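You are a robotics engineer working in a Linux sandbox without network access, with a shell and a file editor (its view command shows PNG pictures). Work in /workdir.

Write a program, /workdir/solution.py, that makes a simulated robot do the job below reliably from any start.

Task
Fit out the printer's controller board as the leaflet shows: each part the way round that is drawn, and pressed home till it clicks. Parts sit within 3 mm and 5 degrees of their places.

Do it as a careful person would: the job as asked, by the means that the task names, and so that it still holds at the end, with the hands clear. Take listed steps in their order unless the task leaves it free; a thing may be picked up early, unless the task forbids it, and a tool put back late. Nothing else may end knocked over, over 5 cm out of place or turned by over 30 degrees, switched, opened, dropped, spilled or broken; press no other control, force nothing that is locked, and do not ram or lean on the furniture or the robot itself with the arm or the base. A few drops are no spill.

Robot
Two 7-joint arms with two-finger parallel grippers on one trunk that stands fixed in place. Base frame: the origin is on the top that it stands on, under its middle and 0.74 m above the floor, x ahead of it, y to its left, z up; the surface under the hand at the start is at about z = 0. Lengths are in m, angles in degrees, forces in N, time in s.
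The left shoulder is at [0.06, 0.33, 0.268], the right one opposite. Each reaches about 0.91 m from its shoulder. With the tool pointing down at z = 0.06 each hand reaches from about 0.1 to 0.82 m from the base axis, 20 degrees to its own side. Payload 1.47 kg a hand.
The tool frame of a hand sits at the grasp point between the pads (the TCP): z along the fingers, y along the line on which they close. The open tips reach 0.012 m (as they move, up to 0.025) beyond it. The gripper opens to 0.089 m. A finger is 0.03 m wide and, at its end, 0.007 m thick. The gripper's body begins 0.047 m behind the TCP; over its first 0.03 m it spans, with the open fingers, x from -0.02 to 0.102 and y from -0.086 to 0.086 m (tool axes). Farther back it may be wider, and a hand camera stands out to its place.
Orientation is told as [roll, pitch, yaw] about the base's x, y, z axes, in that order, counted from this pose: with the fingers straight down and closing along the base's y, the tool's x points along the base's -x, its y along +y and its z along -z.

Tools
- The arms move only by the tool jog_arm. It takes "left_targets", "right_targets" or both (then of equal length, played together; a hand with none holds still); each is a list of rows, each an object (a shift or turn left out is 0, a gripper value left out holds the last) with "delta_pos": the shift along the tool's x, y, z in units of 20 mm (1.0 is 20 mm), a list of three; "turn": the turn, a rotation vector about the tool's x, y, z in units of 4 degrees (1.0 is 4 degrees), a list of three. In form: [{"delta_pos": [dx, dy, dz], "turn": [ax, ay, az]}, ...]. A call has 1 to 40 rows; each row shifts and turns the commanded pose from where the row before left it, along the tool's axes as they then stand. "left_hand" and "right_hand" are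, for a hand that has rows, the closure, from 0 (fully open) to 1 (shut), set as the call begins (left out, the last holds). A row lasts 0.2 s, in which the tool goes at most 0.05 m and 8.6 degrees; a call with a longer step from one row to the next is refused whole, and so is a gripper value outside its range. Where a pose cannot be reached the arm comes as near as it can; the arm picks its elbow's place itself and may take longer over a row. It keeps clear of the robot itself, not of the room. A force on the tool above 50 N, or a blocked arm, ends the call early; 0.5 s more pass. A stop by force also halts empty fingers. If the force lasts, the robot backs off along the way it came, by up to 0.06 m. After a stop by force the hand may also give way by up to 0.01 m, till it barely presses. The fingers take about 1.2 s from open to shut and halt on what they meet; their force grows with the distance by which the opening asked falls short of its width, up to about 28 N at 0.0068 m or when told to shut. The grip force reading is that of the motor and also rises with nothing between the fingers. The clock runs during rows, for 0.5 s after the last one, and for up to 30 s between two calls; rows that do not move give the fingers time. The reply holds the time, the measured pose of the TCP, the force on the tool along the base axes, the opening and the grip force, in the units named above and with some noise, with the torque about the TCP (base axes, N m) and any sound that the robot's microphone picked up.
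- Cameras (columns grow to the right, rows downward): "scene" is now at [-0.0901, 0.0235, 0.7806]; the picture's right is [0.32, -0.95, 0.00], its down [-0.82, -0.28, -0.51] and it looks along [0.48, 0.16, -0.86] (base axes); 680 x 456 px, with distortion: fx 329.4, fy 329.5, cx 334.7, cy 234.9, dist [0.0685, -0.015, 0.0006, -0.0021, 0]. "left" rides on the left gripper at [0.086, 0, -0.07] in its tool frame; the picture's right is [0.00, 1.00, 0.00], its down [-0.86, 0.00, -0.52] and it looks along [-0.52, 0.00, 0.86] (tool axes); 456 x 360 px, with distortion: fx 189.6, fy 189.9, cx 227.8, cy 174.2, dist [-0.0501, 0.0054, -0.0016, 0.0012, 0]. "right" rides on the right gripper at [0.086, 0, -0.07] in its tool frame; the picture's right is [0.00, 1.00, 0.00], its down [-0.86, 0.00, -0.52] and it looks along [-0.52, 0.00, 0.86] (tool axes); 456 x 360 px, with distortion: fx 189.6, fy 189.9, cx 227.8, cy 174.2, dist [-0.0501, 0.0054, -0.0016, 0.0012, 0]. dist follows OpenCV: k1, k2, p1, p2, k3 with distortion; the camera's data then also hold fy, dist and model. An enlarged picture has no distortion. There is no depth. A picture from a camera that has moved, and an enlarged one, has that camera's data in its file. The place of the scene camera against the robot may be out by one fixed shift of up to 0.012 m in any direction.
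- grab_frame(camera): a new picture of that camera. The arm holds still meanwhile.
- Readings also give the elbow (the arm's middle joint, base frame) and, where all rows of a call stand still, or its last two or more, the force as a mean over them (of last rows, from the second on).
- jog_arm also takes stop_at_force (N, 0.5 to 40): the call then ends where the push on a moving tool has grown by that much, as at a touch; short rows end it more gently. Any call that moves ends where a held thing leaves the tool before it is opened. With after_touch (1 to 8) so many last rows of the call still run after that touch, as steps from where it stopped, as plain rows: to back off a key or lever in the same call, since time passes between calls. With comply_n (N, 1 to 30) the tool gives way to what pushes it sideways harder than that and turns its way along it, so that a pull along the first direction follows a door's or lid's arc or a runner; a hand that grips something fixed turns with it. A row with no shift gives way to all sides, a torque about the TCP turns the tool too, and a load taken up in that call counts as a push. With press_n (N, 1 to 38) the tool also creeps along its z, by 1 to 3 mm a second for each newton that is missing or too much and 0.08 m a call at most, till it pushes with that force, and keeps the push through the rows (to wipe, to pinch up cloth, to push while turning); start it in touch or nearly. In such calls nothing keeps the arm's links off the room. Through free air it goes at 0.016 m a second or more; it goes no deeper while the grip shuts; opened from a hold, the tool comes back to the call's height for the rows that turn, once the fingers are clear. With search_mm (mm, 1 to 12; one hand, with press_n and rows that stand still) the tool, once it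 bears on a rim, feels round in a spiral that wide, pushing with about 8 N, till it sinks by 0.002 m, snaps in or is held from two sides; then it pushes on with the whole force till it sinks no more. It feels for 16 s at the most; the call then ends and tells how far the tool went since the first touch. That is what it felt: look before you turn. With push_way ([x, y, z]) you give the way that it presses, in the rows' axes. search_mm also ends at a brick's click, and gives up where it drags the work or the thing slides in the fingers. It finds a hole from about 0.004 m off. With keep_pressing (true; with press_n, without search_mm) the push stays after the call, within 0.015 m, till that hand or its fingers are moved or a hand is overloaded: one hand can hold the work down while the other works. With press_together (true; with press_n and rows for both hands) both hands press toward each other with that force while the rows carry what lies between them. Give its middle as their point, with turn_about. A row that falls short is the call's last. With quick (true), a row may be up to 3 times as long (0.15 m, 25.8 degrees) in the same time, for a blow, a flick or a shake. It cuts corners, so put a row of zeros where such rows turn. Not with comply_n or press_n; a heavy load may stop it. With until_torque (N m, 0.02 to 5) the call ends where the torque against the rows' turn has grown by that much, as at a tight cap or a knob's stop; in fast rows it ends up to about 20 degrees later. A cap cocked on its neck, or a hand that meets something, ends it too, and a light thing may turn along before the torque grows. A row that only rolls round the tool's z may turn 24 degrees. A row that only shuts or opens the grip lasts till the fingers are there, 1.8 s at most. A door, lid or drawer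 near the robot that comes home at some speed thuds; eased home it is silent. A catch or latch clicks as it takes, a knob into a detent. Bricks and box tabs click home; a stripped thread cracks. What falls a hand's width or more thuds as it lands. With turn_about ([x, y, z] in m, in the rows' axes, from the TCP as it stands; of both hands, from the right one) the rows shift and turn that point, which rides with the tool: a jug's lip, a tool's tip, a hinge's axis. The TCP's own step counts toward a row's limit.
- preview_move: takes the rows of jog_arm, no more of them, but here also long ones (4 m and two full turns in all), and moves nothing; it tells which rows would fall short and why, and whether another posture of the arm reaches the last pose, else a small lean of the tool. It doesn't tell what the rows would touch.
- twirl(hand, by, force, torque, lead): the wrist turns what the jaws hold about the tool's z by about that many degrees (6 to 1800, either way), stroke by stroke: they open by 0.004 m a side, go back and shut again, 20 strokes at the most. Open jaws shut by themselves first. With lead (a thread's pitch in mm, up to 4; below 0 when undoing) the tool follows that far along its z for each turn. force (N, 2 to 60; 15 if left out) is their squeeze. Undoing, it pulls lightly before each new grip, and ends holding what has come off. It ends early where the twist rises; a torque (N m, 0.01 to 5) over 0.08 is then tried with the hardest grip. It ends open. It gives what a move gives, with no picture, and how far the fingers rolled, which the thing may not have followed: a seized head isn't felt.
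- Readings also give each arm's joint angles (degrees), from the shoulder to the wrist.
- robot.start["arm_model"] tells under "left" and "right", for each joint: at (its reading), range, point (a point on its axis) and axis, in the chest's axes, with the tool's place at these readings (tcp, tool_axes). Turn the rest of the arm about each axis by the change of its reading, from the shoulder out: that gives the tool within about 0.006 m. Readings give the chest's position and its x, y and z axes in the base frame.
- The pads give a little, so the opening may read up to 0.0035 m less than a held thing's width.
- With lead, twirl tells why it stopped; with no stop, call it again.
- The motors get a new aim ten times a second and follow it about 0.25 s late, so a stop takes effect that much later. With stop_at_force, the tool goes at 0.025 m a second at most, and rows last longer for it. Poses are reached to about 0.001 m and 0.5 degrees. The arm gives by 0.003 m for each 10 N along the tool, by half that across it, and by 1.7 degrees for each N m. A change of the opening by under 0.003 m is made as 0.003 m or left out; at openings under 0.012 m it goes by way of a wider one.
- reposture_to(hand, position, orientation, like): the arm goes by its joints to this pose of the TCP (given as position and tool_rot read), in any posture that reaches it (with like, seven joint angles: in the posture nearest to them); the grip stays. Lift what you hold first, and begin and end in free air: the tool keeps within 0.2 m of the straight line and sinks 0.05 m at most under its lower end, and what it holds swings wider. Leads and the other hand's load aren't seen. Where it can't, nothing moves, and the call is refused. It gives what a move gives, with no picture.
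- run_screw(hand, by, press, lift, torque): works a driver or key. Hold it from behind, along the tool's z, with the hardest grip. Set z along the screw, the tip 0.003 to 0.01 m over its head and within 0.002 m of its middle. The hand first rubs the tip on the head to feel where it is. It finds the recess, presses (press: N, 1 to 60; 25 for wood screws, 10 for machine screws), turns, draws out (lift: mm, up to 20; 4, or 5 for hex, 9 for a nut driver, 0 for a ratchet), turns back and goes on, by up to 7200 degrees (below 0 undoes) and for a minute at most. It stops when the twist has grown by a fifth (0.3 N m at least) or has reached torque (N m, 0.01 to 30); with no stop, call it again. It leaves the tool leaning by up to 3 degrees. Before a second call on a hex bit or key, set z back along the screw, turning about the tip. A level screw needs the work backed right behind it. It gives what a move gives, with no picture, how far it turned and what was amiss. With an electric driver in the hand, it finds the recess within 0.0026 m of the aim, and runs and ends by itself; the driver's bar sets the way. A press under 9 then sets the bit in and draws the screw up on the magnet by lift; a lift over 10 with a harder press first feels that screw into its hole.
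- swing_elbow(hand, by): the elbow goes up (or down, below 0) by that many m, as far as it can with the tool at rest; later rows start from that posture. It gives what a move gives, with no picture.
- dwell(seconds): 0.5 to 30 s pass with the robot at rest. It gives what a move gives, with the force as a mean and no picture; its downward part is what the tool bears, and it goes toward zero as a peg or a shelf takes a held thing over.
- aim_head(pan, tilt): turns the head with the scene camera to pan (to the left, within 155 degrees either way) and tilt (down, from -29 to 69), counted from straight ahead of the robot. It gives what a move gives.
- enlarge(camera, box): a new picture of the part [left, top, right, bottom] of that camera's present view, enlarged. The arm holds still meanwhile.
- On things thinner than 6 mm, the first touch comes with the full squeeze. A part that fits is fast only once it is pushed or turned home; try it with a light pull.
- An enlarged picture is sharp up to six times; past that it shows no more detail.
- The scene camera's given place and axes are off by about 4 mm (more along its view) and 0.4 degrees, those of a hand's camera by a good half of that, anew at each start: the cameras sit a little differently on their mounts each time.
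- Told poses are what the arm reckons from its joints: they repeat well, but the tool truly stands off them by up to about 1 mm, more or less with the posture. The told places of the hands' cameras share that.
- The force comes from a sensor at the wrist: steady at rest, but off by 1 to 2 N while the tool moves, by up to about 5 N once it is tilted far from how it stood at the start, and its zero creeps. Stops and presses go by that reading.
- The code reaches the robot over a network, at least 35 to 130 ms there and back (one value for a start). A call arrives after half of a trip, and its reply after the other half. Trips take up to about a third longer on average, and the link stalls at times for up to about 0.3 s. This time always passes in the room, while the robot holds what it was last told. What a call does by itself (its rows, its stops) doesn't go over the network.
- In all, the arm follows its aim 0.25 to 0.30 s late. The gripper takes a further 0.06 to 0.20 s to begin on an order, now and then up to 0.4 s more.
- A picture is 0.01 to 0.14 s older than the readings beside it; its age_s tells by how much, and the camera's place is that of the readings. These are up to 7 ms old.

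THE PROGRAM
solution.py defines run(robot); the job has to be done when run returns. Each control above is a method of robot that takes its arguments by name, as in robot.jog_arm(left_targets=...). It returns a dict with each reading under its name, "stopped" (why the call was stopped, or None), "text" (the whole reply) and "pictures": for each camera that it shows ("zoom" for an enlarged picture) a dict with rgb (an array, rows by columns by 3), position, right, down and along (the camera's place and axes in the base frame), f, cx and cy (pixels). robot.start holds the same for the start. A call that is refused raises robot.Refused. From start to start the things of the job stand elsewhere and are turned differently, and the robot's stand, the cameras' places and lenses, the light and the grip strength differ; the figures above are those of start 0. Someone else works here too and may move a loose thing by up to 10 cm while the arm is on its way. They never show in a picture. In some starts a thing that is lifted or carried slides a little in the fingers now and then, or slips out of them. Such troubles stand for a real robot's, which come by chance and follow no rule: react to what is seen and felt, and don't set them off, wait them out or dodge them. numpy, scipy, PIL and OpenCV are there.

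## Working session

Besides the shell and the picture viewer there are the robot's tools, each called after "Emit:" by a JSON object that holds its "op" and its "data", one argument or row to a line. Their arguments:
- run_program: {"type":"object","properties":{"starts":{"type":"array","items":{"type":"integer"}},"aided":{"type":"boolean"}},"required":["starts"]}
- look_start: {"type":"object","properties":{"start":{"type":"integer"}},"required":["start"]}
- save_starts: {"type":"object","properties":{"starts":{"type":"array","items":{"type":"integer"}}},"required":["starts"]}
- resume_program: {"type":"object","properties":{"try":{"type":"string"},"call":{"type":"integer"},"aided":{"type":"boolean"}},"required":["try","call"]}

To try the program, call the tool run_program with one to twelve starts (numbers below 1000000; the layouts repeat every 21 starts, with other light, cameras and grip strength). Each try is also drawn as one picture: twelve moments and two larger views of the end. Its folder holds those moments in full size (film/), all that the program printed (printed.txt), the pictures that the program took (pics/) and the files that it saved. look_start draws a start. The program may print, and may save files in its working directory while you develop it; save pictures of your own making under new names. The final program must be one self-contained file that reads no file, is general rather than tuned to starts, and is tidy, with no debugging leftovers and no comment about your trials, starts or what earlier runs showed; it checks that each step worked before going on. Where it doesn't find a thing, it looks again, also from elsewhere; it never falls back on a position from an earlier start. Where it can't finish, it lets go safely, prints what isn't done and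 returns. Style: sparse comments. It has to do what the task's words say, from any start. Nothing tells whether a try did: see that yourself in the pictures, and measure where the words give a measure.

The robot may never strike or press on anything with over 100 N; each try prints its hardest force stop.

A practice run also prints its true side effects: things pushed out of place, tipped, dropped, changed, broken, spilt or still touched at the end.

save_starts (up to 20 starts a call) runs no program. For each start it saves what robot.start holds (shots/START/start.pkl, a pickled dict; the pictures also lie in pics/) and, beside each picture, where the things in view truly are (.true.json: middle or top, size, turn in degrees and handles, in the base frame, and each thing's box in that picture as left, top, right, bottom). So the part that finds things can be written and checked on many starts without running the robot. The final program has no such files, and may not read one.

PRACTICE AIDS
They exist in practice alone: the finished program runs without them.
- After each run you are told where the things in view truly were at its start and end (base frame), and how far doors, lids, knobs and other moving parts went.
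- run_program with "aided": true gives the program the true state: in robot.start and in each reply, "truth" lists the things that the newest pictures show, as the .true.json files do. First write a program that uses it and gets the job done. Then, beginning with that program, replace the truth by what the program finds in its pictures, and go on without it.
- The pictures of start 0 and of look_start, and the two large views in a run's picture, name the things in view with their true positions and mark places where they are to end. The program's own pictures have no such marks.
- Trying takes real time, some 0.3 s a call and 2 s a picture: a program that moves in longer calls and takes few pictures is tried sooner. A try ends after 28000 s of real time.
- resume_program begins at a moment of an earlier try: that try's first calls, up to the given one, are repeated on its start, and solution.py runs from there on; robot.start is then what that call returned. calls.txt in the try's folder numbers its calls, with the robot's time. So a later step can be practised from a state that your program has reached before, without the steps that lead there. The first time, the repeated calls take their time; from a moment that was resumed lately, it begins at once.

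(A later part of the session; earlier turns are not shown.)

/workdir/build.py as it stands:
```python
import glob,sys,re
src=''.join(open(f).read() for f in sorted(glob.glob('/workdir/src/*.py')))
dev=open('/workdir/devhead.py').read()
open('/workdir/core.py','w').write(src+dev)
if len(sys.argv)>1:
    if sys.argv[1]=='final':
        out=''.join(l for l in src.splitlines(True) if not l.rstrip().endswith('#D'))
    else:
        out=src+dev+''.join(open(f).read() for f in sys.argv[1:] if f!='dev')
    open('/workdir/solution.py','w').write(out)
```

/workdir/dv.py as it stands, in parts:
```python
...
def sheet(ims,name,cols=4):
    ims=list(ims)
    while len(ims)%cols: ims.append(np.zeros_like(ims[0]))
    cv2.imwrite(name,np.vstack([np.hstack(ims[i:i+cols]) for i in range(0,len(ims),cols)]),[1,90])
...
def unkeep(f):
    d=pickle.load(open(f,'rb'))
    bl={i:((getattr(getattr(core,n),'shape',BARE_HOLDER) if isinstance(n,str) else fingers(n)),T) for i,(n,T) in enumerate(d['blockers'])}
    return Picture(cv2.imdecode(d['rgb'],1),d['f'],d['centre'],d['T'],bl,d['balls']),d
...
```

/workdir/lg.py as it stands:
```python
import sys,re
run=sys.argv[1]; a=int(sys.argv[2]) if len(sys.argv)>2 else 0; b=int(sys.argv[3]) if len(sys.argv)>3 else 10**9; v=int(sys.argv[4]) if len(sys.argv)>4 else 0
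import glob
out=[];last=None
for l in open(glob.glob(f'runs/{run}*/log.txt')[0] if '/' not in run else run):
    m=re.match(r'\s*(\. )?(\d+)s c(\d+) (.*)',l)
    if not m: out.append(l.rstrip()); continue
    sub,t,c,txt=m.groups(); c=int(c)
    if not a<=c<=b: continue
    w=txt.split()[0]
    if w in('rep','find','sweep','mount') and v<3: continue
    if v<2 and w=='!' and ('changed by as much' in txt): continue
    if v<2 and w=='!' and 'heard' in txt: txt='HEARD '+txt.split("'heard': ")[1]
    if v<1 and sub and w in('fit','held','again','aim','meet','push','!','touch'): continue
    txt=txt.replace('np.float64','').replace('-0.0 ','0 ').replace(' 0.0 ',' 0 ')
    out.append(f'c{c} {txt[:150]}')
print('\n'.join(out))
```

```bash
cd /workdir && cat src/e_vision.py; cat dv.py | head -60
```

```text
# ---------------------------------------------------------------- vision

def ramp(v, lo, hi):
    return np.clip((v - lo) / (hi - lo), 0, 1)


def tints_of(rgb):
    """How much each pixel speaks for each colour, from -1 to 1."""
    rgb = rgb.astype(np.float32)
    top, low = (functools.reduce(pick, cv2.split(rgb)) for pick in (np.maximum, np.minimum))
    plain = rgb[(top - low < 0.2 * top) & (top > 60)]
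    grey = np.median(plain, 0) if len(plain) > 0.15 * top.size else np.full(3, 130, np.float32)
    rgb = rgb * (grey.mean() / grey)
    hue, sat, top = cv2.split(cv2.cvtColor(rgb, cv2.COLOR_RGB2HSV))
    vivid, light = ramp(sat * top / (top + 25), 0.08, 0.28), top / grey.mean()
    glare = ramp(light, 1.05, 1.15) * ramp(top, 190, 240) * (1 - vivid)
    out = [2 * vivid * ramp(180 - np.abs(np.abs(hue - h) - 180), 1.5 * w, 0.7 * w) - 1 + 0.9 * glare for h, w in HUES.values()]
    out.append(2 * ramp(light, 0.75, 0.45) * ramp(sat * top, 45, 22) - 1)
    bright = min(1.25, 250 / grey.mean())
    out.append((1 - vivid) * (ramp(light, 1.02, max(bright, 1.1)) + 0.9) - 0.9 - 0.8 * ramp(light, 0.6, 0.35))
    out.append(0.6 * ramp(np.abs(np.log(light + 1e-3)), 0.12, 0.4) * (1 - vivid) - 0.8 * vivid)
    out.append(1.3 * ramp(sat, 0.04, 0.14) * ramp(np.abs(hue - 125), 60, 40) - 0.3 + 0.3 * glare)
    return np.array(out, np.float32)


class Picture:
    """A pinhole picture, with the things that may block the view in it."""

    def __init__(self, rgb, f, centre, T, blockers, balls):
        self.rgb, self.f, self.centre, self.T = rgb, f, np.array(centre, float), T
        self.blockers, self.balls = blockers, balls
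        self.eye, self.size, self.cues = T[:3, 3], np.array(rgb.shape[1::-1]), None

    def of(self, *things):
        """The picture as a view of these things, which then do not count as blocking it."""
        others = {key: blocker for key, blocker in self.blockers.items() if key not in things}
        return Picture(self.rgb, self.f, self.centre, self.T, others, self.balls)

    def project(self, pts):
        c = (pts - self.eye) @ self.T[:3, :3]
        return c[..., :2] / np.maximum(c[..., 2:], 1e-3) * self.f + self.centre

    def ground(self, uv, z=0.0):
        ray = np.concatenate([(uv - self.centre) / self.f, np.ones_like(uv[..., :1])], -1) @ self.T[:3, :3].T
        return self.eye + ray * (z - self.eye[2]) / np.minimum(ray[..., 2:], -1e-3)

    def pixel(self, point):
        """The size of a pixel at that point."""
        return max((point - self.eye) @ self.T[:3, 2], 0.02) / self.f

    def framed(self, pts, border=1):
        uv = self.project(pts)
        return ((uv > border) & (uv < self.size - 1 - border)).all(-1)

    def shows(self, pts, border=1):
        keep = self.framed(pts, border)
        if len(self.balls):
            to, way = self.balls[:, :3] - self.eye, unit(pts - self.eye)
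            along = np.clip(way @ to.T, 0, norm(pts - self.eye)[:, None])
            keep &= ((to ** 2).sum(1) - 2 * along * (way @ to.T) + along ** 2 > self.balls[:, 3] ** 2).all(1)
        for shape, T in self.blockers.values():
            local = apply(inv(T), np.vstack([pts[keep], self.eye]))
            keep[keep] = ~shape.hides(local[:-1], local[-1])
        return keep

    def window(self, point, reach, pixel):
        """The surroundings of a point, at no finer a scale than the given pixel size."""
        half = 1.25 * reach / self.pixel(point) + 4
        lo = np.clip(self.project(point) - half, 0, self.size - 8).astype(int)
        hi = np.clip(self.project(point) + half, lo + 8, self.size).astype(int)
        k = min(1.0, self.pixel(point) / pixel)
        k = max(k, 6 / (hi - lo).min())
        rgb = cv2.resize(self.rgb[lo[1]:hi[1], lo[0]:hi[0]], None, fx=k, fy=k, interpolation=cv2.INTER_AREA)
        ray = unit(point - self.eye)

        def off_line(p):
            return norm(p - self.eye - ray * np.clip((p - self.eye) @ ray, 0, norm(point - self.eye))[..., None])

        near = {key: (shape, T) for key, (shape, T) in self.blockers.items()
                if off_line(apply(T, shape.middle)) < shape.radius + reach}
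        balls = self.balls[off_line(self.balls[:, :3]) < self.balls[:, 3] + reach]
        return Picture(rgb, self.f * k, (self.centre - lo + 0.5) * k - 0.5, self.T, near, balls)

    def evidence(self):
        """The colour maps, then maps of the edges that run in each of eight directions."""
        if self.cues is None:
            soft = cv2.GaussianBlur(self.rgb.astype(np.float32), (0, 0), 0.6)
            gx, gy = cv2.Sobel(soft, -1, 1, 0) / 8, cv2.Sobel(soft, -1, 0, 1) / 8
            level = 0.035 * cv2.blur(soft.max(2), (5, 5)) + 2.5
            edges = []
            for a in np.arange(8) * np.pi / 8:
                across, along = norm(gx * np.cos(a) + gy * np.sin(a)), norm(gy * np.cos(a) - gx * np.sin(a))
                g = np.maximum(across - along, 0) / level
                edges.append(g * g / (1 + g * g))
            edges = [e - 0.7 * cv2.blur(e, (9, 9)) - 0.08 for e in edges]
            self.cues = np.pad(np.concatenate([tints_of(self.rgb), np.array(edges, np.float32)]), ((0, 0), (1, 1), (1, 1)))
        return self.cues

    def blank(self, level):
        """Wipes the evidence wherever the view of the plane at that height is blocked."""
        cells = np.maximum(self.size // 3, 1)
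        uv = (grid(np.arange(cells[1]), np.arange(cells[0]))[:, ::-1] + 0.5) * self.size / cells - 0.5
        clear = np.float32(self.shows(self.ground(uv, level), -1)).reshape(cells[::-1])
        self.evidence()[:, 1:-1, 1:-1] *= cv2.resize(clear, self.rgb.shape[1::-1])

    def outline(self, shape, T):
        """The visible edge points of a shape, where they fall in the picture, and the normals there."""
        pts, way = shape.outline(apply(inv(T), self.eye))
        pts, way = apply(T, pts), way @ T[:3, :3].T
        uv = self.project(pts)
        run = (self.project(pts + way * 1e-4) - uv) / 1e-4 * self.pixel(apply(T, shape.middle))
        return pts, uv, unit(run)[:, ::-1] * (1, -1), np.minimum(norm(run), 1)


def samples(pic, shape, T):
    """Points of the shape that face the camera, the map of evidence that each is read from, and their weights."""
    pts, _, normal, length = pic.outline(shape, T)
    spots, area, colour = shape.surface(apply(inv(T), pic.eye))
    way = np.round(np.arctan2(normal[:, 1], normal[:, 0]) / np.pi * 8).astype(int) % 8 + len(COLOURS)
    weight = np.r_[length * shape.step / shape.radius / 6, area / shape.radius ** 2 / 1.5]
    return np.vstack([pts, apply(T, spots)]), np.r_[way, colour], weight


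def read(pic, pts, layer, shifts=np.zeros((1, 3))):
    R = pic.T[:3, :3].astype(np.float32)
    c = (np.float32(pts - pic.eye) @ R).T[:, None] + (np.float32(shifts) @ R).T[:, :, None]
    u, v = (np.clip(c[i] / np.maximum(c[2], 1e-3) * pic.f + (pic.centre[i] + 1.5), 0, pic.size[i] + 1).astype(np.int32)
            for i in (0, 1))
    cues = pic.evidence()
    return cues.take((np.int32(layer) * cues.shape[1] + v) * cues.shape[2] + u)


def rate(pic, shape, T):
    """How well the picture bears out the shape at T, and how much of it is in view."""
    pts, layer, weight = samples(pic, shape, T)
    clear = pic.shows(pts)
    return read(pic, pts[clear], layer[clear])[0] @ weight[clear], weight[clear].sum() / (weight.sum() + 1e-9)


def slide(pic, shape, T, shifts):
    """The best rating of the shape among the shifts, and the pose; a few points sift out the hopeless ones first."""
    pts, layer, weight = samples(pic, shape, T)
    for count, keep in ((40, len(shifts) // 5), (160, 30)):
        if len(shifts) > 150:
            few = np.searchsorted(np.cumsum(weight), spaced(0, weight.sum(), weight.sum() / count))
            shifts = shifts[np.argpartition(-read(pic, pts[few], layer[few], shifts).sum(1), keep)[:keep]]
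    marks = read(pic, pts, layer, shifts) @ weight
    return marks.max(), shifted(T, shifts[marks.argmax()])


def fit(views, T, spread, slack, prior=None):
    """Pulls a shape's edges onto those in the pictures, from up to slack away; views are (picture, shape).

    spread is a 6 x n basis of the likely errors of the prior pose: shifts and turns about the shape's middle.
    Returns the pose and the share of the visible edges that were found in the last view.
    """
    prior = T if prior is None else prior
    pivot, found = views[0][1].middle, 0.0
    for shrink in (1, 1, 0.7, 0.5, 0.35, 0.25, 0.25):
        mid = apply(T, pivot)
        rows, misses, weights = [], [], []
        for pic, shape in views:
            pts, uv, normal, length = pic.outline(shape, T)
            keep, found = pic.shows(pts) & (length > 0.3), 0.0
            if keep.sum() < 8:
                continue
            pts, uv, normal = pts[keep], uv[keep], normal[keep]
            depth = (pts - pic.eye) @ pic.T[:3, 2]
            width = max(slack * shrink / pic.pixel(mid), 1.0)
            miss, trust = nearest_edges(pic, uv, normal, width)
            pull = np.c_[normal, -((uv - pic.centre) * normal).sum(1) / pic.f] @ pic.T[:3, :3].T
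            rows.append(np.c_[pull, np.cross(pts - mid, pull)] @ spread)
            misses.append(miss * depth / pic.f)
            noise = np.hypot(0.25 * MM, 0.8 * pic.pixel(mid)) * max(1, len(pts) / 40) ** 0.5
            weights.append(trust / (1 + (miss / width * 1.5) ** 2) ** 2 / noise ** 2)
            found = np.mean((trust > 0.3) & (np.abs(miss) < max(1.0, 0.3 * MM / pic.pixel(mid))))
        if not rows:
            break
        J, miss, w = np.vstack(rows), np.concatenate(misses), np.concatenate(weights)
        off = np.r_[mid - apply(prior, pivot), Rotation.from_matrix(T[:3, :3] @ prior[:3, :3].T).as_rotvec()]
        step = spread @ np.linalg.solve((J.T * w) @ J + np.eye(J.shape[1]), (J.T * w) @ miss - np.linalg.pinv(spread) @ off)
        R = Rotation.from_rotvec(step[3:]).as_matrix()
        T = pose(R, mid + step[:3] - R @ mid) @ T
    return T, found


def nearest_edges(pic, uv, normal, width):
    """For each point, how far along its normal the likeliest edge lies (pixels), and how clear that is."""
    t = np.arange(-np.ceil(2 * width) - 2, np.ceil(2 * width) + 2.1, 0.5)
    strip = 0
    for aside in (-1, 0, 1):
        at = np.float32((uv + aside * normal[:, ::-1] * (1, -1))[:, None] + t[:, None] * normal[:, None])
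        strip = strip + cv2.remap(pic.rgb, at, None, cv2.INTER_LINEAR, borderMode=cv2.BORDER_REPLICATE) / np.float32(3)
    g = norm(strip[:, 3:] - strip[:, :-3]) / (0.06 * (strip[:, 3:] + strip[:, :-3]).max(2) + 6)
    t = (t[3:] + t[:-3])[1:-1] / 2
    before, peak, after = g[:, :-2], g[:, 1:-1], g[:, 2:]
    clear = peak ** 2 / (1 + peak ** 2) * (peak >= before) * (peak > after)
    pick = np.arange(len(uv)), np.argmax(clear * peak ** 0.3 * np.exp(-0.5 * (t / width) ** 2), 1)
    fine = 0.25 * (after - before)[pick] / np.maximum((2 * peak - before - after)[pick], 1e-6)
    return t[pick[1]] + np.clip(fine, -0.25, 0.25), clear[pick]


def doubt(shift, turn, R=np.eye(3)):
    """A basis for fit: likely shifts (mm) along and turns (degrees) about the axes R."""
    S = np.kron(np.eye(2), R) * np.r_[np.multiply(shift, MM), np.radians(turn)]
    return S[:, norm(S.T) > 0]


def shortlist(pic, shape, guesses, shifts, keep):
    """The best few distinct poses among the guesses and their shifts."""
    mid = apply(guesses[0], shape.middle)
    view = pic.window(mid, shape.radius + norm(shifts).max(), 0.75 * shape.step)
    view.blank(mid[2])
    best = []
    for _, T in sorted((slide(view, shape, T, shifts) for T in guesses), key=lambda t: -t[0]):
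        if len(best) < keep and all(angle(T, S) > 15 or gap(T, S) > shape.radius / 2 for S in best):
            best.append(T)
    return best


def refine(pic, shape, T, spread):
    """The pose fitted to the picture: (rating, pose, share seen)."""
    view = pic.window(apply(T, shape.middle), shape.radius + 3 * shape.step, 0.3 * shape.step)
    T = fit([(view, shape)], T, spread, shape.step)[0]
    mark, seen = rate(view, shape, T)
    return mark, T, seen


def spun(T, shape, yaws):
    """The pose turned about the upright through the shape's middle."""
    mid = apply(T, shape.middle)
    return pose(rot(2, np.array(yaws, float)), mid) @ shifted(T, -mid)


def stitch(pics):
    """One picture from tiles that were taken from one place."""
    f = min(p.f for p in pics)
    lo = np.min([-p.centre * f / p.f for p in pics], 0)
    hi = np.max([(p.size - 1 - p.centre) * f / p.f for p in pics], 0)
    rgb = np.zeros((*(hi - lo).astype(int)[::-1], 3), np.uint8)
    rgb[:] = np.median(pics[len(pics) // 2].rgb, (0, 1))
    for p in pics:
        k = f / p.f
        cv2.warpAffine(p.rgb, np.c_[k * np.eye(2), -k * p.centre - lo], rgb.shape[1::-1], rgb, borderMode=cv2.BORDER_TRANSPARENT)
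    return Picture(rgb, f, -lo, pics[0].T, pics[0].blockers, pics[0].balls)


def disc_of_shifts(radius, step):
    n = max(0, np.ceil(radius / step))
    shifts = grid(*[np.arange(-n, n + 1) * step] * 2, [0])
    return shifts[norm(shifts) < max(radius, 0) + 0.7 * step]


def turned(kind, at, rests, step):
    """All the ways in which a thing may lie at a place, told apart to about that step."""
    turn = 360 / kind.turns if all(rest[2, 2] > 0.9 for rest in rests) else 360
    yaws = np.linspace(0, turn, int(turn / np.degrees(1.8 * step / kind.shape.radius)) + 1, endpoint=False)
    return np.concatenate([flat(at[0], at[1], yaws, at[2]) @ rest for rest in rests])


def locate(pic, kind, at, radius, rests, keep=4):
    """Searches the table around a place for a thing of this kind: (rating, pose, share seen)."""
    shape = kind.shape
    step = max(0.9 * shape.rough.step, 1.2 * pic.pixel(at))
    starts = shortlist(pic, shape.rough, turned(kind, at, rests, step), disc_of_shifts(radius, step), keep)
    if shape.rough is not shape:
        near = disc_of_shifts(1.2 * step, 0.9 * shape.step)
        starts = [shortlist(pic, shape, spun(T, shape, (-5, -2.5, 0, 2.5, 5)), near, 1)[0] for T in starts]
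    spread = doubt((5, 5, 0.5 + pic.pixel(at) / MM), (0.5, 0.5, 10))
    return max((refine(pic, shape, T, spread) for T in starts), key=lambda t: t[0])


def sweep(pic, kind, at, radius):
    """Searches a wide stretch of the table for one of the large things: (rating, pose, share seen)."""
    rough = kind.shape.rough
    shifts = grid(*[spaced(-0.17, 0.17, rough.step)] * 2, [0])
    tiles = [p for p in disc_of_shifts(radius - 0.15, 0.33) + at if pic.framed(p, -0.2 / pic.pixel(p))]
    found = [T for p in tiles for T in shortlist(pic, rough, turned(kind, p, kind.usual, rough.step), shifts, 2)]
    found.sort(key=lambda T: -refine(pic, rough, T, doubt((5, 5, 2), (0, 0, 10)))[0])
    return max((locate(pic, kind, apply(T, rough.middle) * (1, 1, 0), 0.06, kind.usual, 2) for T in found[:3]),
               key=lambda t: t[0], default=(0, None, 0))


def hints(pic, kind, at, radius):
    """Places on the table, near the given one, where the picture has the colour of this part; the best first."""
    size = np.prod(np.sort(kind.shape.hi - kind.shape.lo)[1:]) ** 0.5
    cell = size / 12
    side = np.arange(-radius - size, radius + size, cell)
    cells = (grid(side, side, [0.036 if kind.colour == 'white' else 0.008]) + at).reshape(len(side), len(side), 3)
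    small = pic.window(at, 2 * (radius + size), cell)
    plan = cv2.remap(small.rgb, np.float32(small.project(cells)), None, cv2.INTER_LINEAR, borderMode=cv2.BORDER_REPLICATE)
    tints = ramp(tints_of(plan), -0.1, 1) if kind.colour != 'white' else tints_of(plan) / 2 + 0.5
    if kind.colour == 'white':
        light = np.log(plan.max(2) + np.float32(10))
        speck = cv2.morphologyEx(light, cv2.MORPH_CLOSE, cv2.getStructuringElement(cv2.MORPH_ELLIPSE, (7, 7))) - light
        strength = cv2.GaussianBlur(speck, (0, 0), 1) - 2 * cv2.blur(speck, (25, 25))
    else:
        tint = tints[COLOURS.index(kind.colour)]
        strength = cv2.GaussianBlur(tint, (0, 0), 3) - cv2.GaussianBlur(tint, (0, 0), 12)
    strength *= ramp(cv2.blur(1 - tints[:len(HUES) + 1].max(0), (37, 37)), 0.25, 0.6)
    top = (strength == cv2.dilate(strength, np.ones((9, 9)))) & (strength > 0.03)
    places = cells[top][np.argsort(-strength[top])]
    places = places[pic.shows(places) & (norm((places - at)[:, :2]) < radius + cell)]
    return places * (1, 1, 0) + at[2] * Z
from core import *
import pickle,time
core_quiet=1
def mk(p):
    R=Rotation.from_matrix(np.array([p['right'],p['down'],p['along']]).T).as_matrix()
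    return Picture(np.ascontiguousarray(p['rgb']),p['f'],(p['cx'],p['cy']),pose(R,p['position']),{},np.zeros((0,4)))
def draw(pic,items,centre=None,half=0.022,size=330,text=None):
    if centre is None: centre=apply(items[0][1],items[0][0].middle)
    c=pic.project(centre); k=size/(2*half/pic.pixel(centre))
    M=np.array([[k,0,size/2-k*c[0]],[0,k,size/2-k*c[1]]])
    im=cv2.warpAffine(np.ascontiguousarray(pic.rgb[...,::-1]),M,(size,size),flags=cv2.INTER_CUBIC)
    for sh,T in items:
        pts,uv,n,l=pic.outline(sh,T); ok=pic.shows(pts)
        for p in uv[ok]*k+M[:,2]: cv2.circle(im,tuple(np.round(p*16).astype(int)),12,(255,0,255),-1,cv2.LINE_AA,4)
    if text: cv2.putText(im,text,(3,14),0,0.45,(0,255,255),1,cv2.LINE_AA)
    return im
def sheet(ims,name,cols=4):
    ims=list(ims)
    while len(ims)%cols: ims.append(np.zeros_like(ims[0]))
    cv2.imwrite(name,np.vstack([np.hstack(ims[i:i+cols]) for i in range(0,len(ims),cols)]),[1,90])
def survey(s):
    o=pickle.load(open(f'runs/012_start{s}/o.pkl','rb'))
    seen={}
    for r in o:
        for t in r['truth']: seen[(t['name'],tuple(t['centre']))]=t
    pic=stitch([mk(r['pictures']['zoom']) for r in o[1:10]])
    pic.balls=np.vstack([np.array(FOOT+MAST[:4])*MM]+[b for h in HANDS for b in (column_balls(h),arm_balls(h,np.array([-105,0,0,105,0,75,0.])))])
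    return pic,list(seen.values())
KINDS={k.name:k for k in STEPS+[BOARD,HOLDER,LEAFLET]}
NM={'motor driver':'driver','blue fuse':'fuse','yellow relay':'relay','radio module':'radio','memory card':'card','controller board':'board'}
import glob,json,core
def unkeep(f):
    d=pickle.load(open(f,'rb'))
    bl={i:((getattr(getattr(core,n),'shape',BARE_HOLDER) if isinstance(n,str) else fingers(n)),T) for i,(n,T) in enumerate(d['blockers'])}
    return Picture(cv2.imdecode(d['rgb'],1),d['f'],d['centre'],d['T'],bl,d['balls']),d
def truth(s):
    th={}
    for f in glob.glob(f'shots/{s%21}/pics/*.true.json'):
        for t in json.load(open(f))['things']: th[(t['name'],tuple(t['centre']))]=dict(t,name=NM.get(t['name'],t['name']))
    return list(th.values())
def overview(s):
    f=sorted(glob.glob(f'runs/*_start{s}/k*_overview.pkl'))
    return unkeep(f[-1])[0] if f else survey(s)[0]
class FakeRig(Rig):
    def __init__(self): self.things=[]

class FakeRobot:
    def __init__(self,s): self.start=pickle.load(open(f'shots/{s%21}/start.pkl','rb'))
def world(s):
    rig=Rig(FakeRobot(s)); rig.things=[Thing(KINDS[n],T) for n,T in pickle.load(open(f'tmp/world{s}.pkl','rb'))]
    tr=truth(s); off=[x for x in tr if x['name']=='board'][0]['centre']-rig.all(BOARD)[0].middle
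    pic=overview(s); pic.blockers={t:(t.shape,t.T) for t in rig.things}; rig.bare=bare_places(rig,pic)
    for t in rig.things:
        t.T=shifted(t.T,off*(1,1,0)); r=min(t.kind.rests+[CARD_SLOT]*(t.kind is CARD),key=lambda r:norm(r[2,:3]-t.T[2,:3])); t.T[2,3]=r[2,3]
    for x in tr:
        K=KINDS.get(x['name'])
        if K and missing(rig,K) and not any(norm((t.middle-x['centre'])[:2])<0.025 for t in rig.things): rig.things.append(Thing(K,flat(*x['centre'][:2],x['yaw'])@K.usual[0]))
    for a in rig.arms: setq(a,PARK)
    return rig
def setq(a,q):
```

```bash
cd /workdir && python lg.py 023_start17 760 830 2 | cut -c1-220 | head -80; ls runs/023_start17 | head -30; cat devhead.py | head -70
```

```text
c761 TROUBLE the arm took another posture
c761 refused l [43.5 -33.7 -21.1 162.6 -51.8 11.9 -35.4] [6.9 -31.6 14.2 152.6 -102.9 -24.2 5.1]
c765 TROUBLE the arm took another posture
c765 refused l [54.0 -38.9 -23.6 163.4 -66.8 2.9 -39.6] [98.4 -39.0 -44.2 159.9 49.3 -40.4 -42.8]
c767 TROUBLE the arm took another posture
c767 refused l [68.3 -34.4 -35.1 159.1 -37.2 -21.1 -14.4] [94.4 -38.2 -45.3 151.9 53.1 -44.1 59.2]
c771 refused l [81.5 -32.5 -37.2 153.8 47.2 -37.6 69.8] [120.6 -42.0 -55.4 144.6 143.4 -67.0 132.9]
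c777 held fan bridge stayed 0.92 0.96 slid 0.93 [-0.1 -0.1 -0.1 0 0.1 -0.2]
c777 fit fan bridge 0.84 [0.1 0.1 0 -0.1 0 0.1]
c778 again board [0.22, 0.13, 0.12, 0.05] 0.16 [-0.5 2.0 0.3 0 -0.1 0.4]
c779 again board [0.24, 0.33, 0.27, 0.21] 0.38 [-9.2 29.3 -0.7 0 0 179.4]
c788 TROUBLE the board is not where it was
c791 held fan bridge stayed 0.92 0.96 slid 0.92 [0.1 0 -0.1 0 0.1 -0.1]
c791 fit fan bridge 0.85 [0.0 0 0 0 0 0.1]
c792 again board [0.22, 0.08, 0.05, 0.04] 0.16 [-0.3 0.8 -0.1 0 0 0.5]
c793 again board [0.24, 0.38, 0.31, 0.23] 0.37 [-12.3 29.0 -0.8 0 0 -179.5]
c802 TROUBLE the board is not where it was
c805 held fan bridge stayed 0.91 0.96 slid 0.91 [0.1 0 0 0 0 -0.1]
c805 fit fan bridge 0.86 [0.0 0 0 0 0 -0.0]
c806 again board [0.21, 0.09, 0.06, 0.07] 0.16 [0.2 1.3 0 0 0 0.4]
c807 again board [0.23, 0.32, 0.18, 0.24] 0.35 [-8.8 29.2 -1.0 0 0.0 -0.0]
c816 TROUBLE the board is not where it was
c819 held fan bridge stayed 0.83 0.96 slid 0.82 [0.2 0 -0.1 0 0.1 0.2]
c819 fit fan bridge 0.81 [-0.2 0 0 0.1 0.5 0.0]
c820 again board [0.24, 0.21, 0.17, 0.19] 0.15 [0.7 -0.1 -0.1 0 0 -0.6]
c821 again board [0.26, 0.26, 0.21, 0.15] 0.19 [0.9 0.6 -0.1 0 0.0 -0.7]
c830 TROUBLE the board is not where it was
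calls.txt
film
film.png
k0021_overview.pkl
k0027_pick_driver.pkl
k0031_held_driver.pkl
k0034_held_driver.pkl
k0036_meet_driver.pkl
k0038_take_driver.pkl
k0043_held_driver.pkl
k0046_held_driver.pkl
k0047_board.pkl
k0049_held_driver.pkl
k0049_seat_driver.pkl
k0052_seat_driver.pkl
k0068_pick_driver.pkl
k0072_held_driver.pkl
k0075_held_driver.pkl
k0078_meet_driver.pkl
k0080_take_driver.pkl
k0085_held_driver.pkl
k0088_held_driver.pkl
k0089_board.pkl
k0091_held_driver.pkl
k0091_seat_driver.pkl
k0094_seat_driver.pkl
k0101_held_driver.pkl
k0119_pick_driver.pkl
k0123_held_driver.pkl
k0126_held_driver.pkl


# ---- dev only
import pickle, time, os
_D = dict(t=0, n=0, calls=0, t0=time.time(), truth=[], k=0, v=1)
def _f(a):
    if isinstance(a, (float, np.floating)): return f'{a:.2f}'
    if isinstance(a, np.ndarray) and a.dtype.kind == 'f': return '[' + ' '.join(f'{x:.1f}' for x in a.ravel()) + ']'
    return str(a)
def note(*a, v=1):
    with open(os.environ.get('LOG', 'log.txt'), 'a') as f: print(('' if v == 1 else '    . ') + f"{_D['t']:.0f}s c{_D['calls']}", *map(_f, a), file=f)
def diff(A, B):
    E = inv(A) @ B
    return np.r_[E[:3, 3] * 1000, Rotation.from_matrix(E[:3, :3]).as_rotvec(degrees=True)]
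def trace(rig, tool, args, reply):
    _D['calls'] += 1; _D['t'] = reply.get('t', _D['t']); _D['rig'] = rig
    if reply.get('truth') and reply.get('pictures'): _D['truth'] = reply['truth']
    odd = [k for k in reply if k not in _D.setdefault('keys', set(rig.robot.start) | {'stopped', 'text', 'left_mean force', 'right_mean force', 'stops so far'}) and 'stopped' not in k and 'since' not in k and 'allow' not in k and 'times' not in k]
    if reply.get('stopped') or odd: note('!', tool, str(reply.get('stopped'))[:110], {k: reply[k] for k in odd}, v=2)
def sketch(pic, items, centre=None, half=None, size=330, text=None):
    if centre is None: centre = apply(items[0][1], items[0][0].middle)
    if half is None: half = items[0][0].radius * 1.25
    c = pic.project(centre); k = size / (2 * half / pic.pixel(centre))
    M = np.array([[k, 0, size / 2 - k * c[0]], [0, k, size / 2 - k * c[1]]])
    im = cv2.warpAffine(np.ascontiguousarray(pic.rgb[..., ::-1]), M, (size, size), flags=cv2.INTER_CUBIC)
    for sh, T in items:
        pts, uv, n, l = pic.outline(sh, T); ok = pic.shows(pts)
        for p in uv[ok] * k + M[:, 2]: cv2.circle(im, tuple(np.round(p * 16).astype(int)), 9, (255, 0, 255), -1, cv2.LINE_AA, 4)
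    if text: cv2.putText(im, text, (3, 14), 0, 0.45, (0, 255, 255), 1, cv2.LINE_AA)
    return im
def show(tag, views, centre=None, half=None):
    for pic, shape, T in views:
        _D['n'] += 1
        cv2.imwrite(f"v{_D['n']:03d}_{tag.replace(' ', '_')}.jpg", sketch(pic, [(shape, T)], centre, half, text=f"{_D['n']} c{_D['calls']} {tag}"), [1, 88])
def bare(pic):
    names = {id(v.shape): k for k, v in globals().items() if isinstance(v, Kind)}; names[id(BARE_HOLDER)] = 'BARE_HOLDER'
    return dict(rgb=cv2.imencode('.png', pic.rgb)[1], f=pic.f, centre=pic.centre, T=pic.T, balls=pic.balls,
                blockers=[(names.get(id(s)) or round(float(s.bounds[3, 0, 1] - 0.00084 * 0) * 2, 4), T) for s, T in pic.blockers.values()])
def keep(tag, pic, **more):
    pickle.dump(dict(bare(pic), **more), open(f"k{_D['calls']:04d}_{tag.replace(' ', '_')}.pkl", 'wb'))
_run = run
def run(robot):
    import traceback
    try: _run(robot)
    except Exception: note('CRASH', traceback.format_exc())
    note('END real', int(time.time() - _D['t0']))
```

```bash
cd /workdir && ls runs/023_start17 | grep -E "k07[6-9]|k08[0-3]" ; ls runs/023_start16 | grep -E "k11[0-4]"; cat > tmp/b1.py <<'E'
from dv import *
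ims=[]
for f in ['runs/023_start17/k0778_board.pkl','runs/023_start17/k0779_board.pkl','runs/023_start17/k0820_board.pkl']+sorted(glob.glob('runs/023_start16/k11*_board.pkl'))[:3]:
    pic,d=unkeep(f)
    ims.append(cv2.resize(pic.rgb[...,::-1],(560,440)))
sheet(ims,'tmp/a.jpg',3)
E
PYTHONPATH=. python tmp/b1.py
```

```text
k0777_held_fan_bridge.pkl
k0778_board.pkl
k0778_gone_board.pkl
k0779_board.pkl
k0779_gone_board.pkl
k0791_held_fan_bridge.pkl
k0792_board.pkl
k0792_gone_board.pkl
k0793_board.pkl
k0793_gone_board.pkl
k0805_held_fan_bridge.pkl
k0806_board.pkl
k0806_gone_board.pkl
k0807_board.pkl
k0807_gone_board.pkl
k0819_held_fan_bridge.pkl
k0820_board.pkl
k0820_gone_board.pkl
k0821_board.pkl
k0821_gone_board.pkl
k0838_held_fan_bridge.pkl
k0839_board.pkl
k0839_gone_board.pkl
k1102_held_pillar.pkl
k1109_pick_fan_bridge.pkl
k1113_held_fan_bridge.pkl
k1115_held_fan_bridge.pkl
k1116_board.pkl
k1116_gone_board.pkl
k1117_board.pkl
k1117_gone_board.pkl
k1129_held_fan_bridge.pkl
k1130_board.pkl
k1130_gone_board.pkl
k1131_board.pkl
k1131_gone_board.pkl
k1143_held_fan_bridge.pkl
k1144_board.pkl
k1144_gone_board.pkl
k1145_board.pkl
k1145_gone_board.pklTraceback (most recent call last):
  File "/workdir/tmp/b1.py", line 1, in <module>
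    from dv import *
  File "/workdir/dv.py", line 1, in <module>
    from core import *
  File "/workdir/core.py", line 6, in <module>
    import cv2
ModuleNotFoundError: No module named 'cv2'
```

View /workdir/tmp/a.jpg

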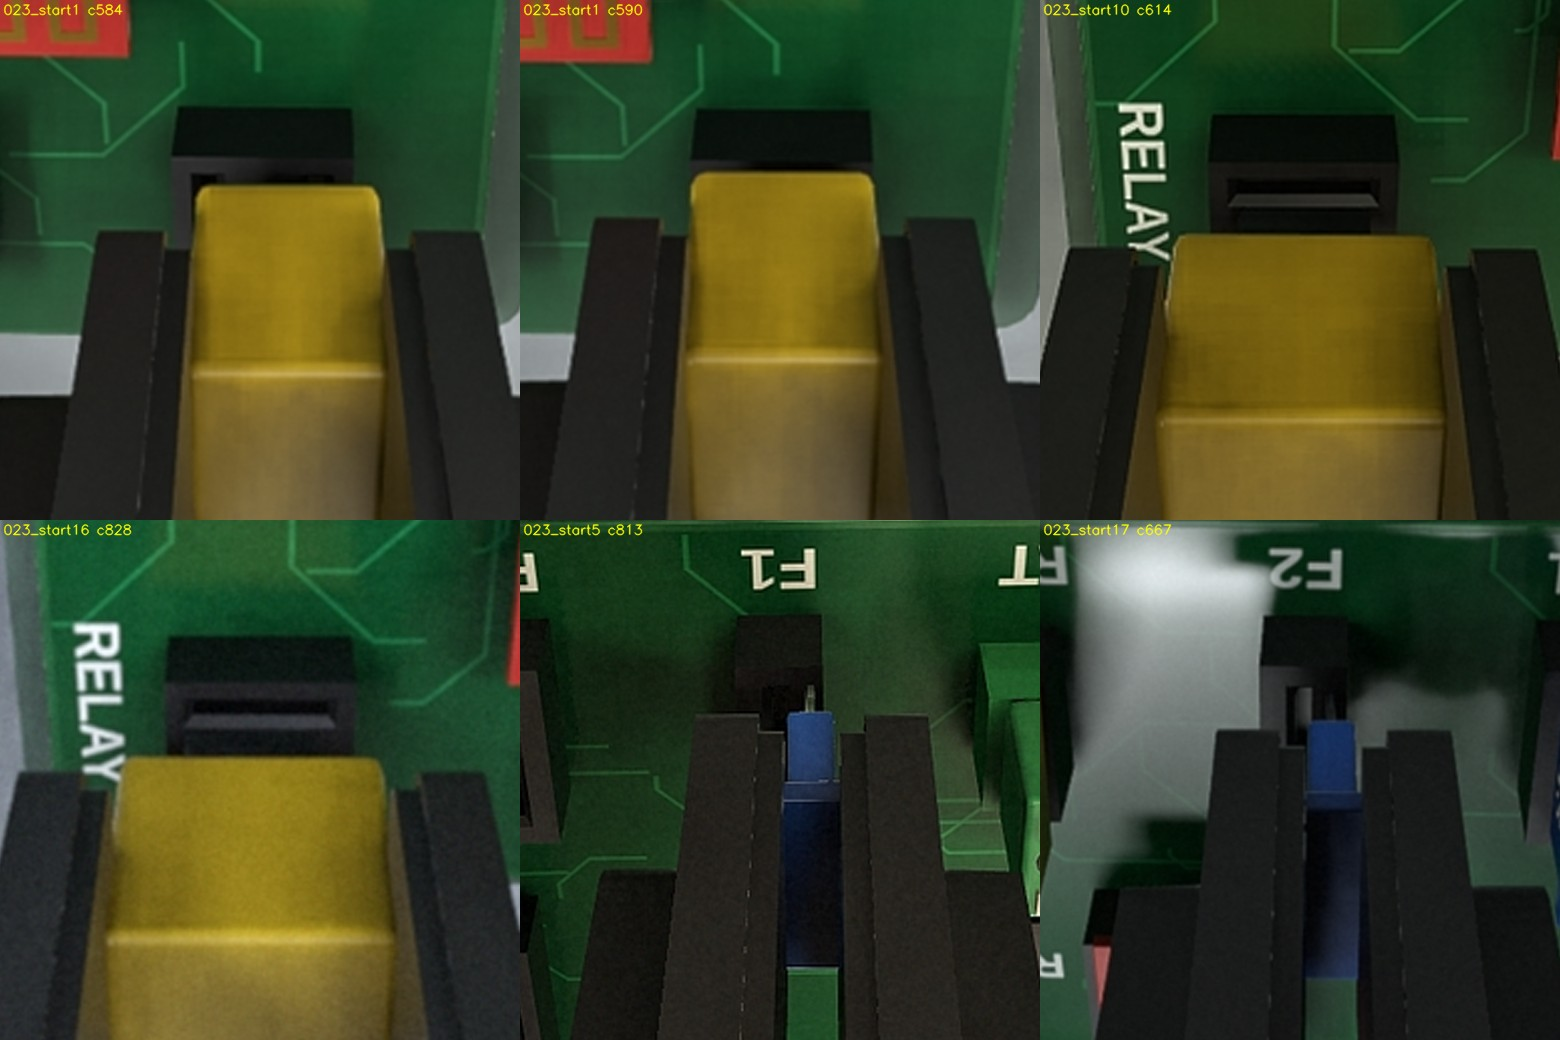

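```bash
cd /workdir && echo $PYTHONPATH; python build.py; PYTHONPATH=.:$PYTHONPATH python tmp/b1.py
```

```text
(no output)
```

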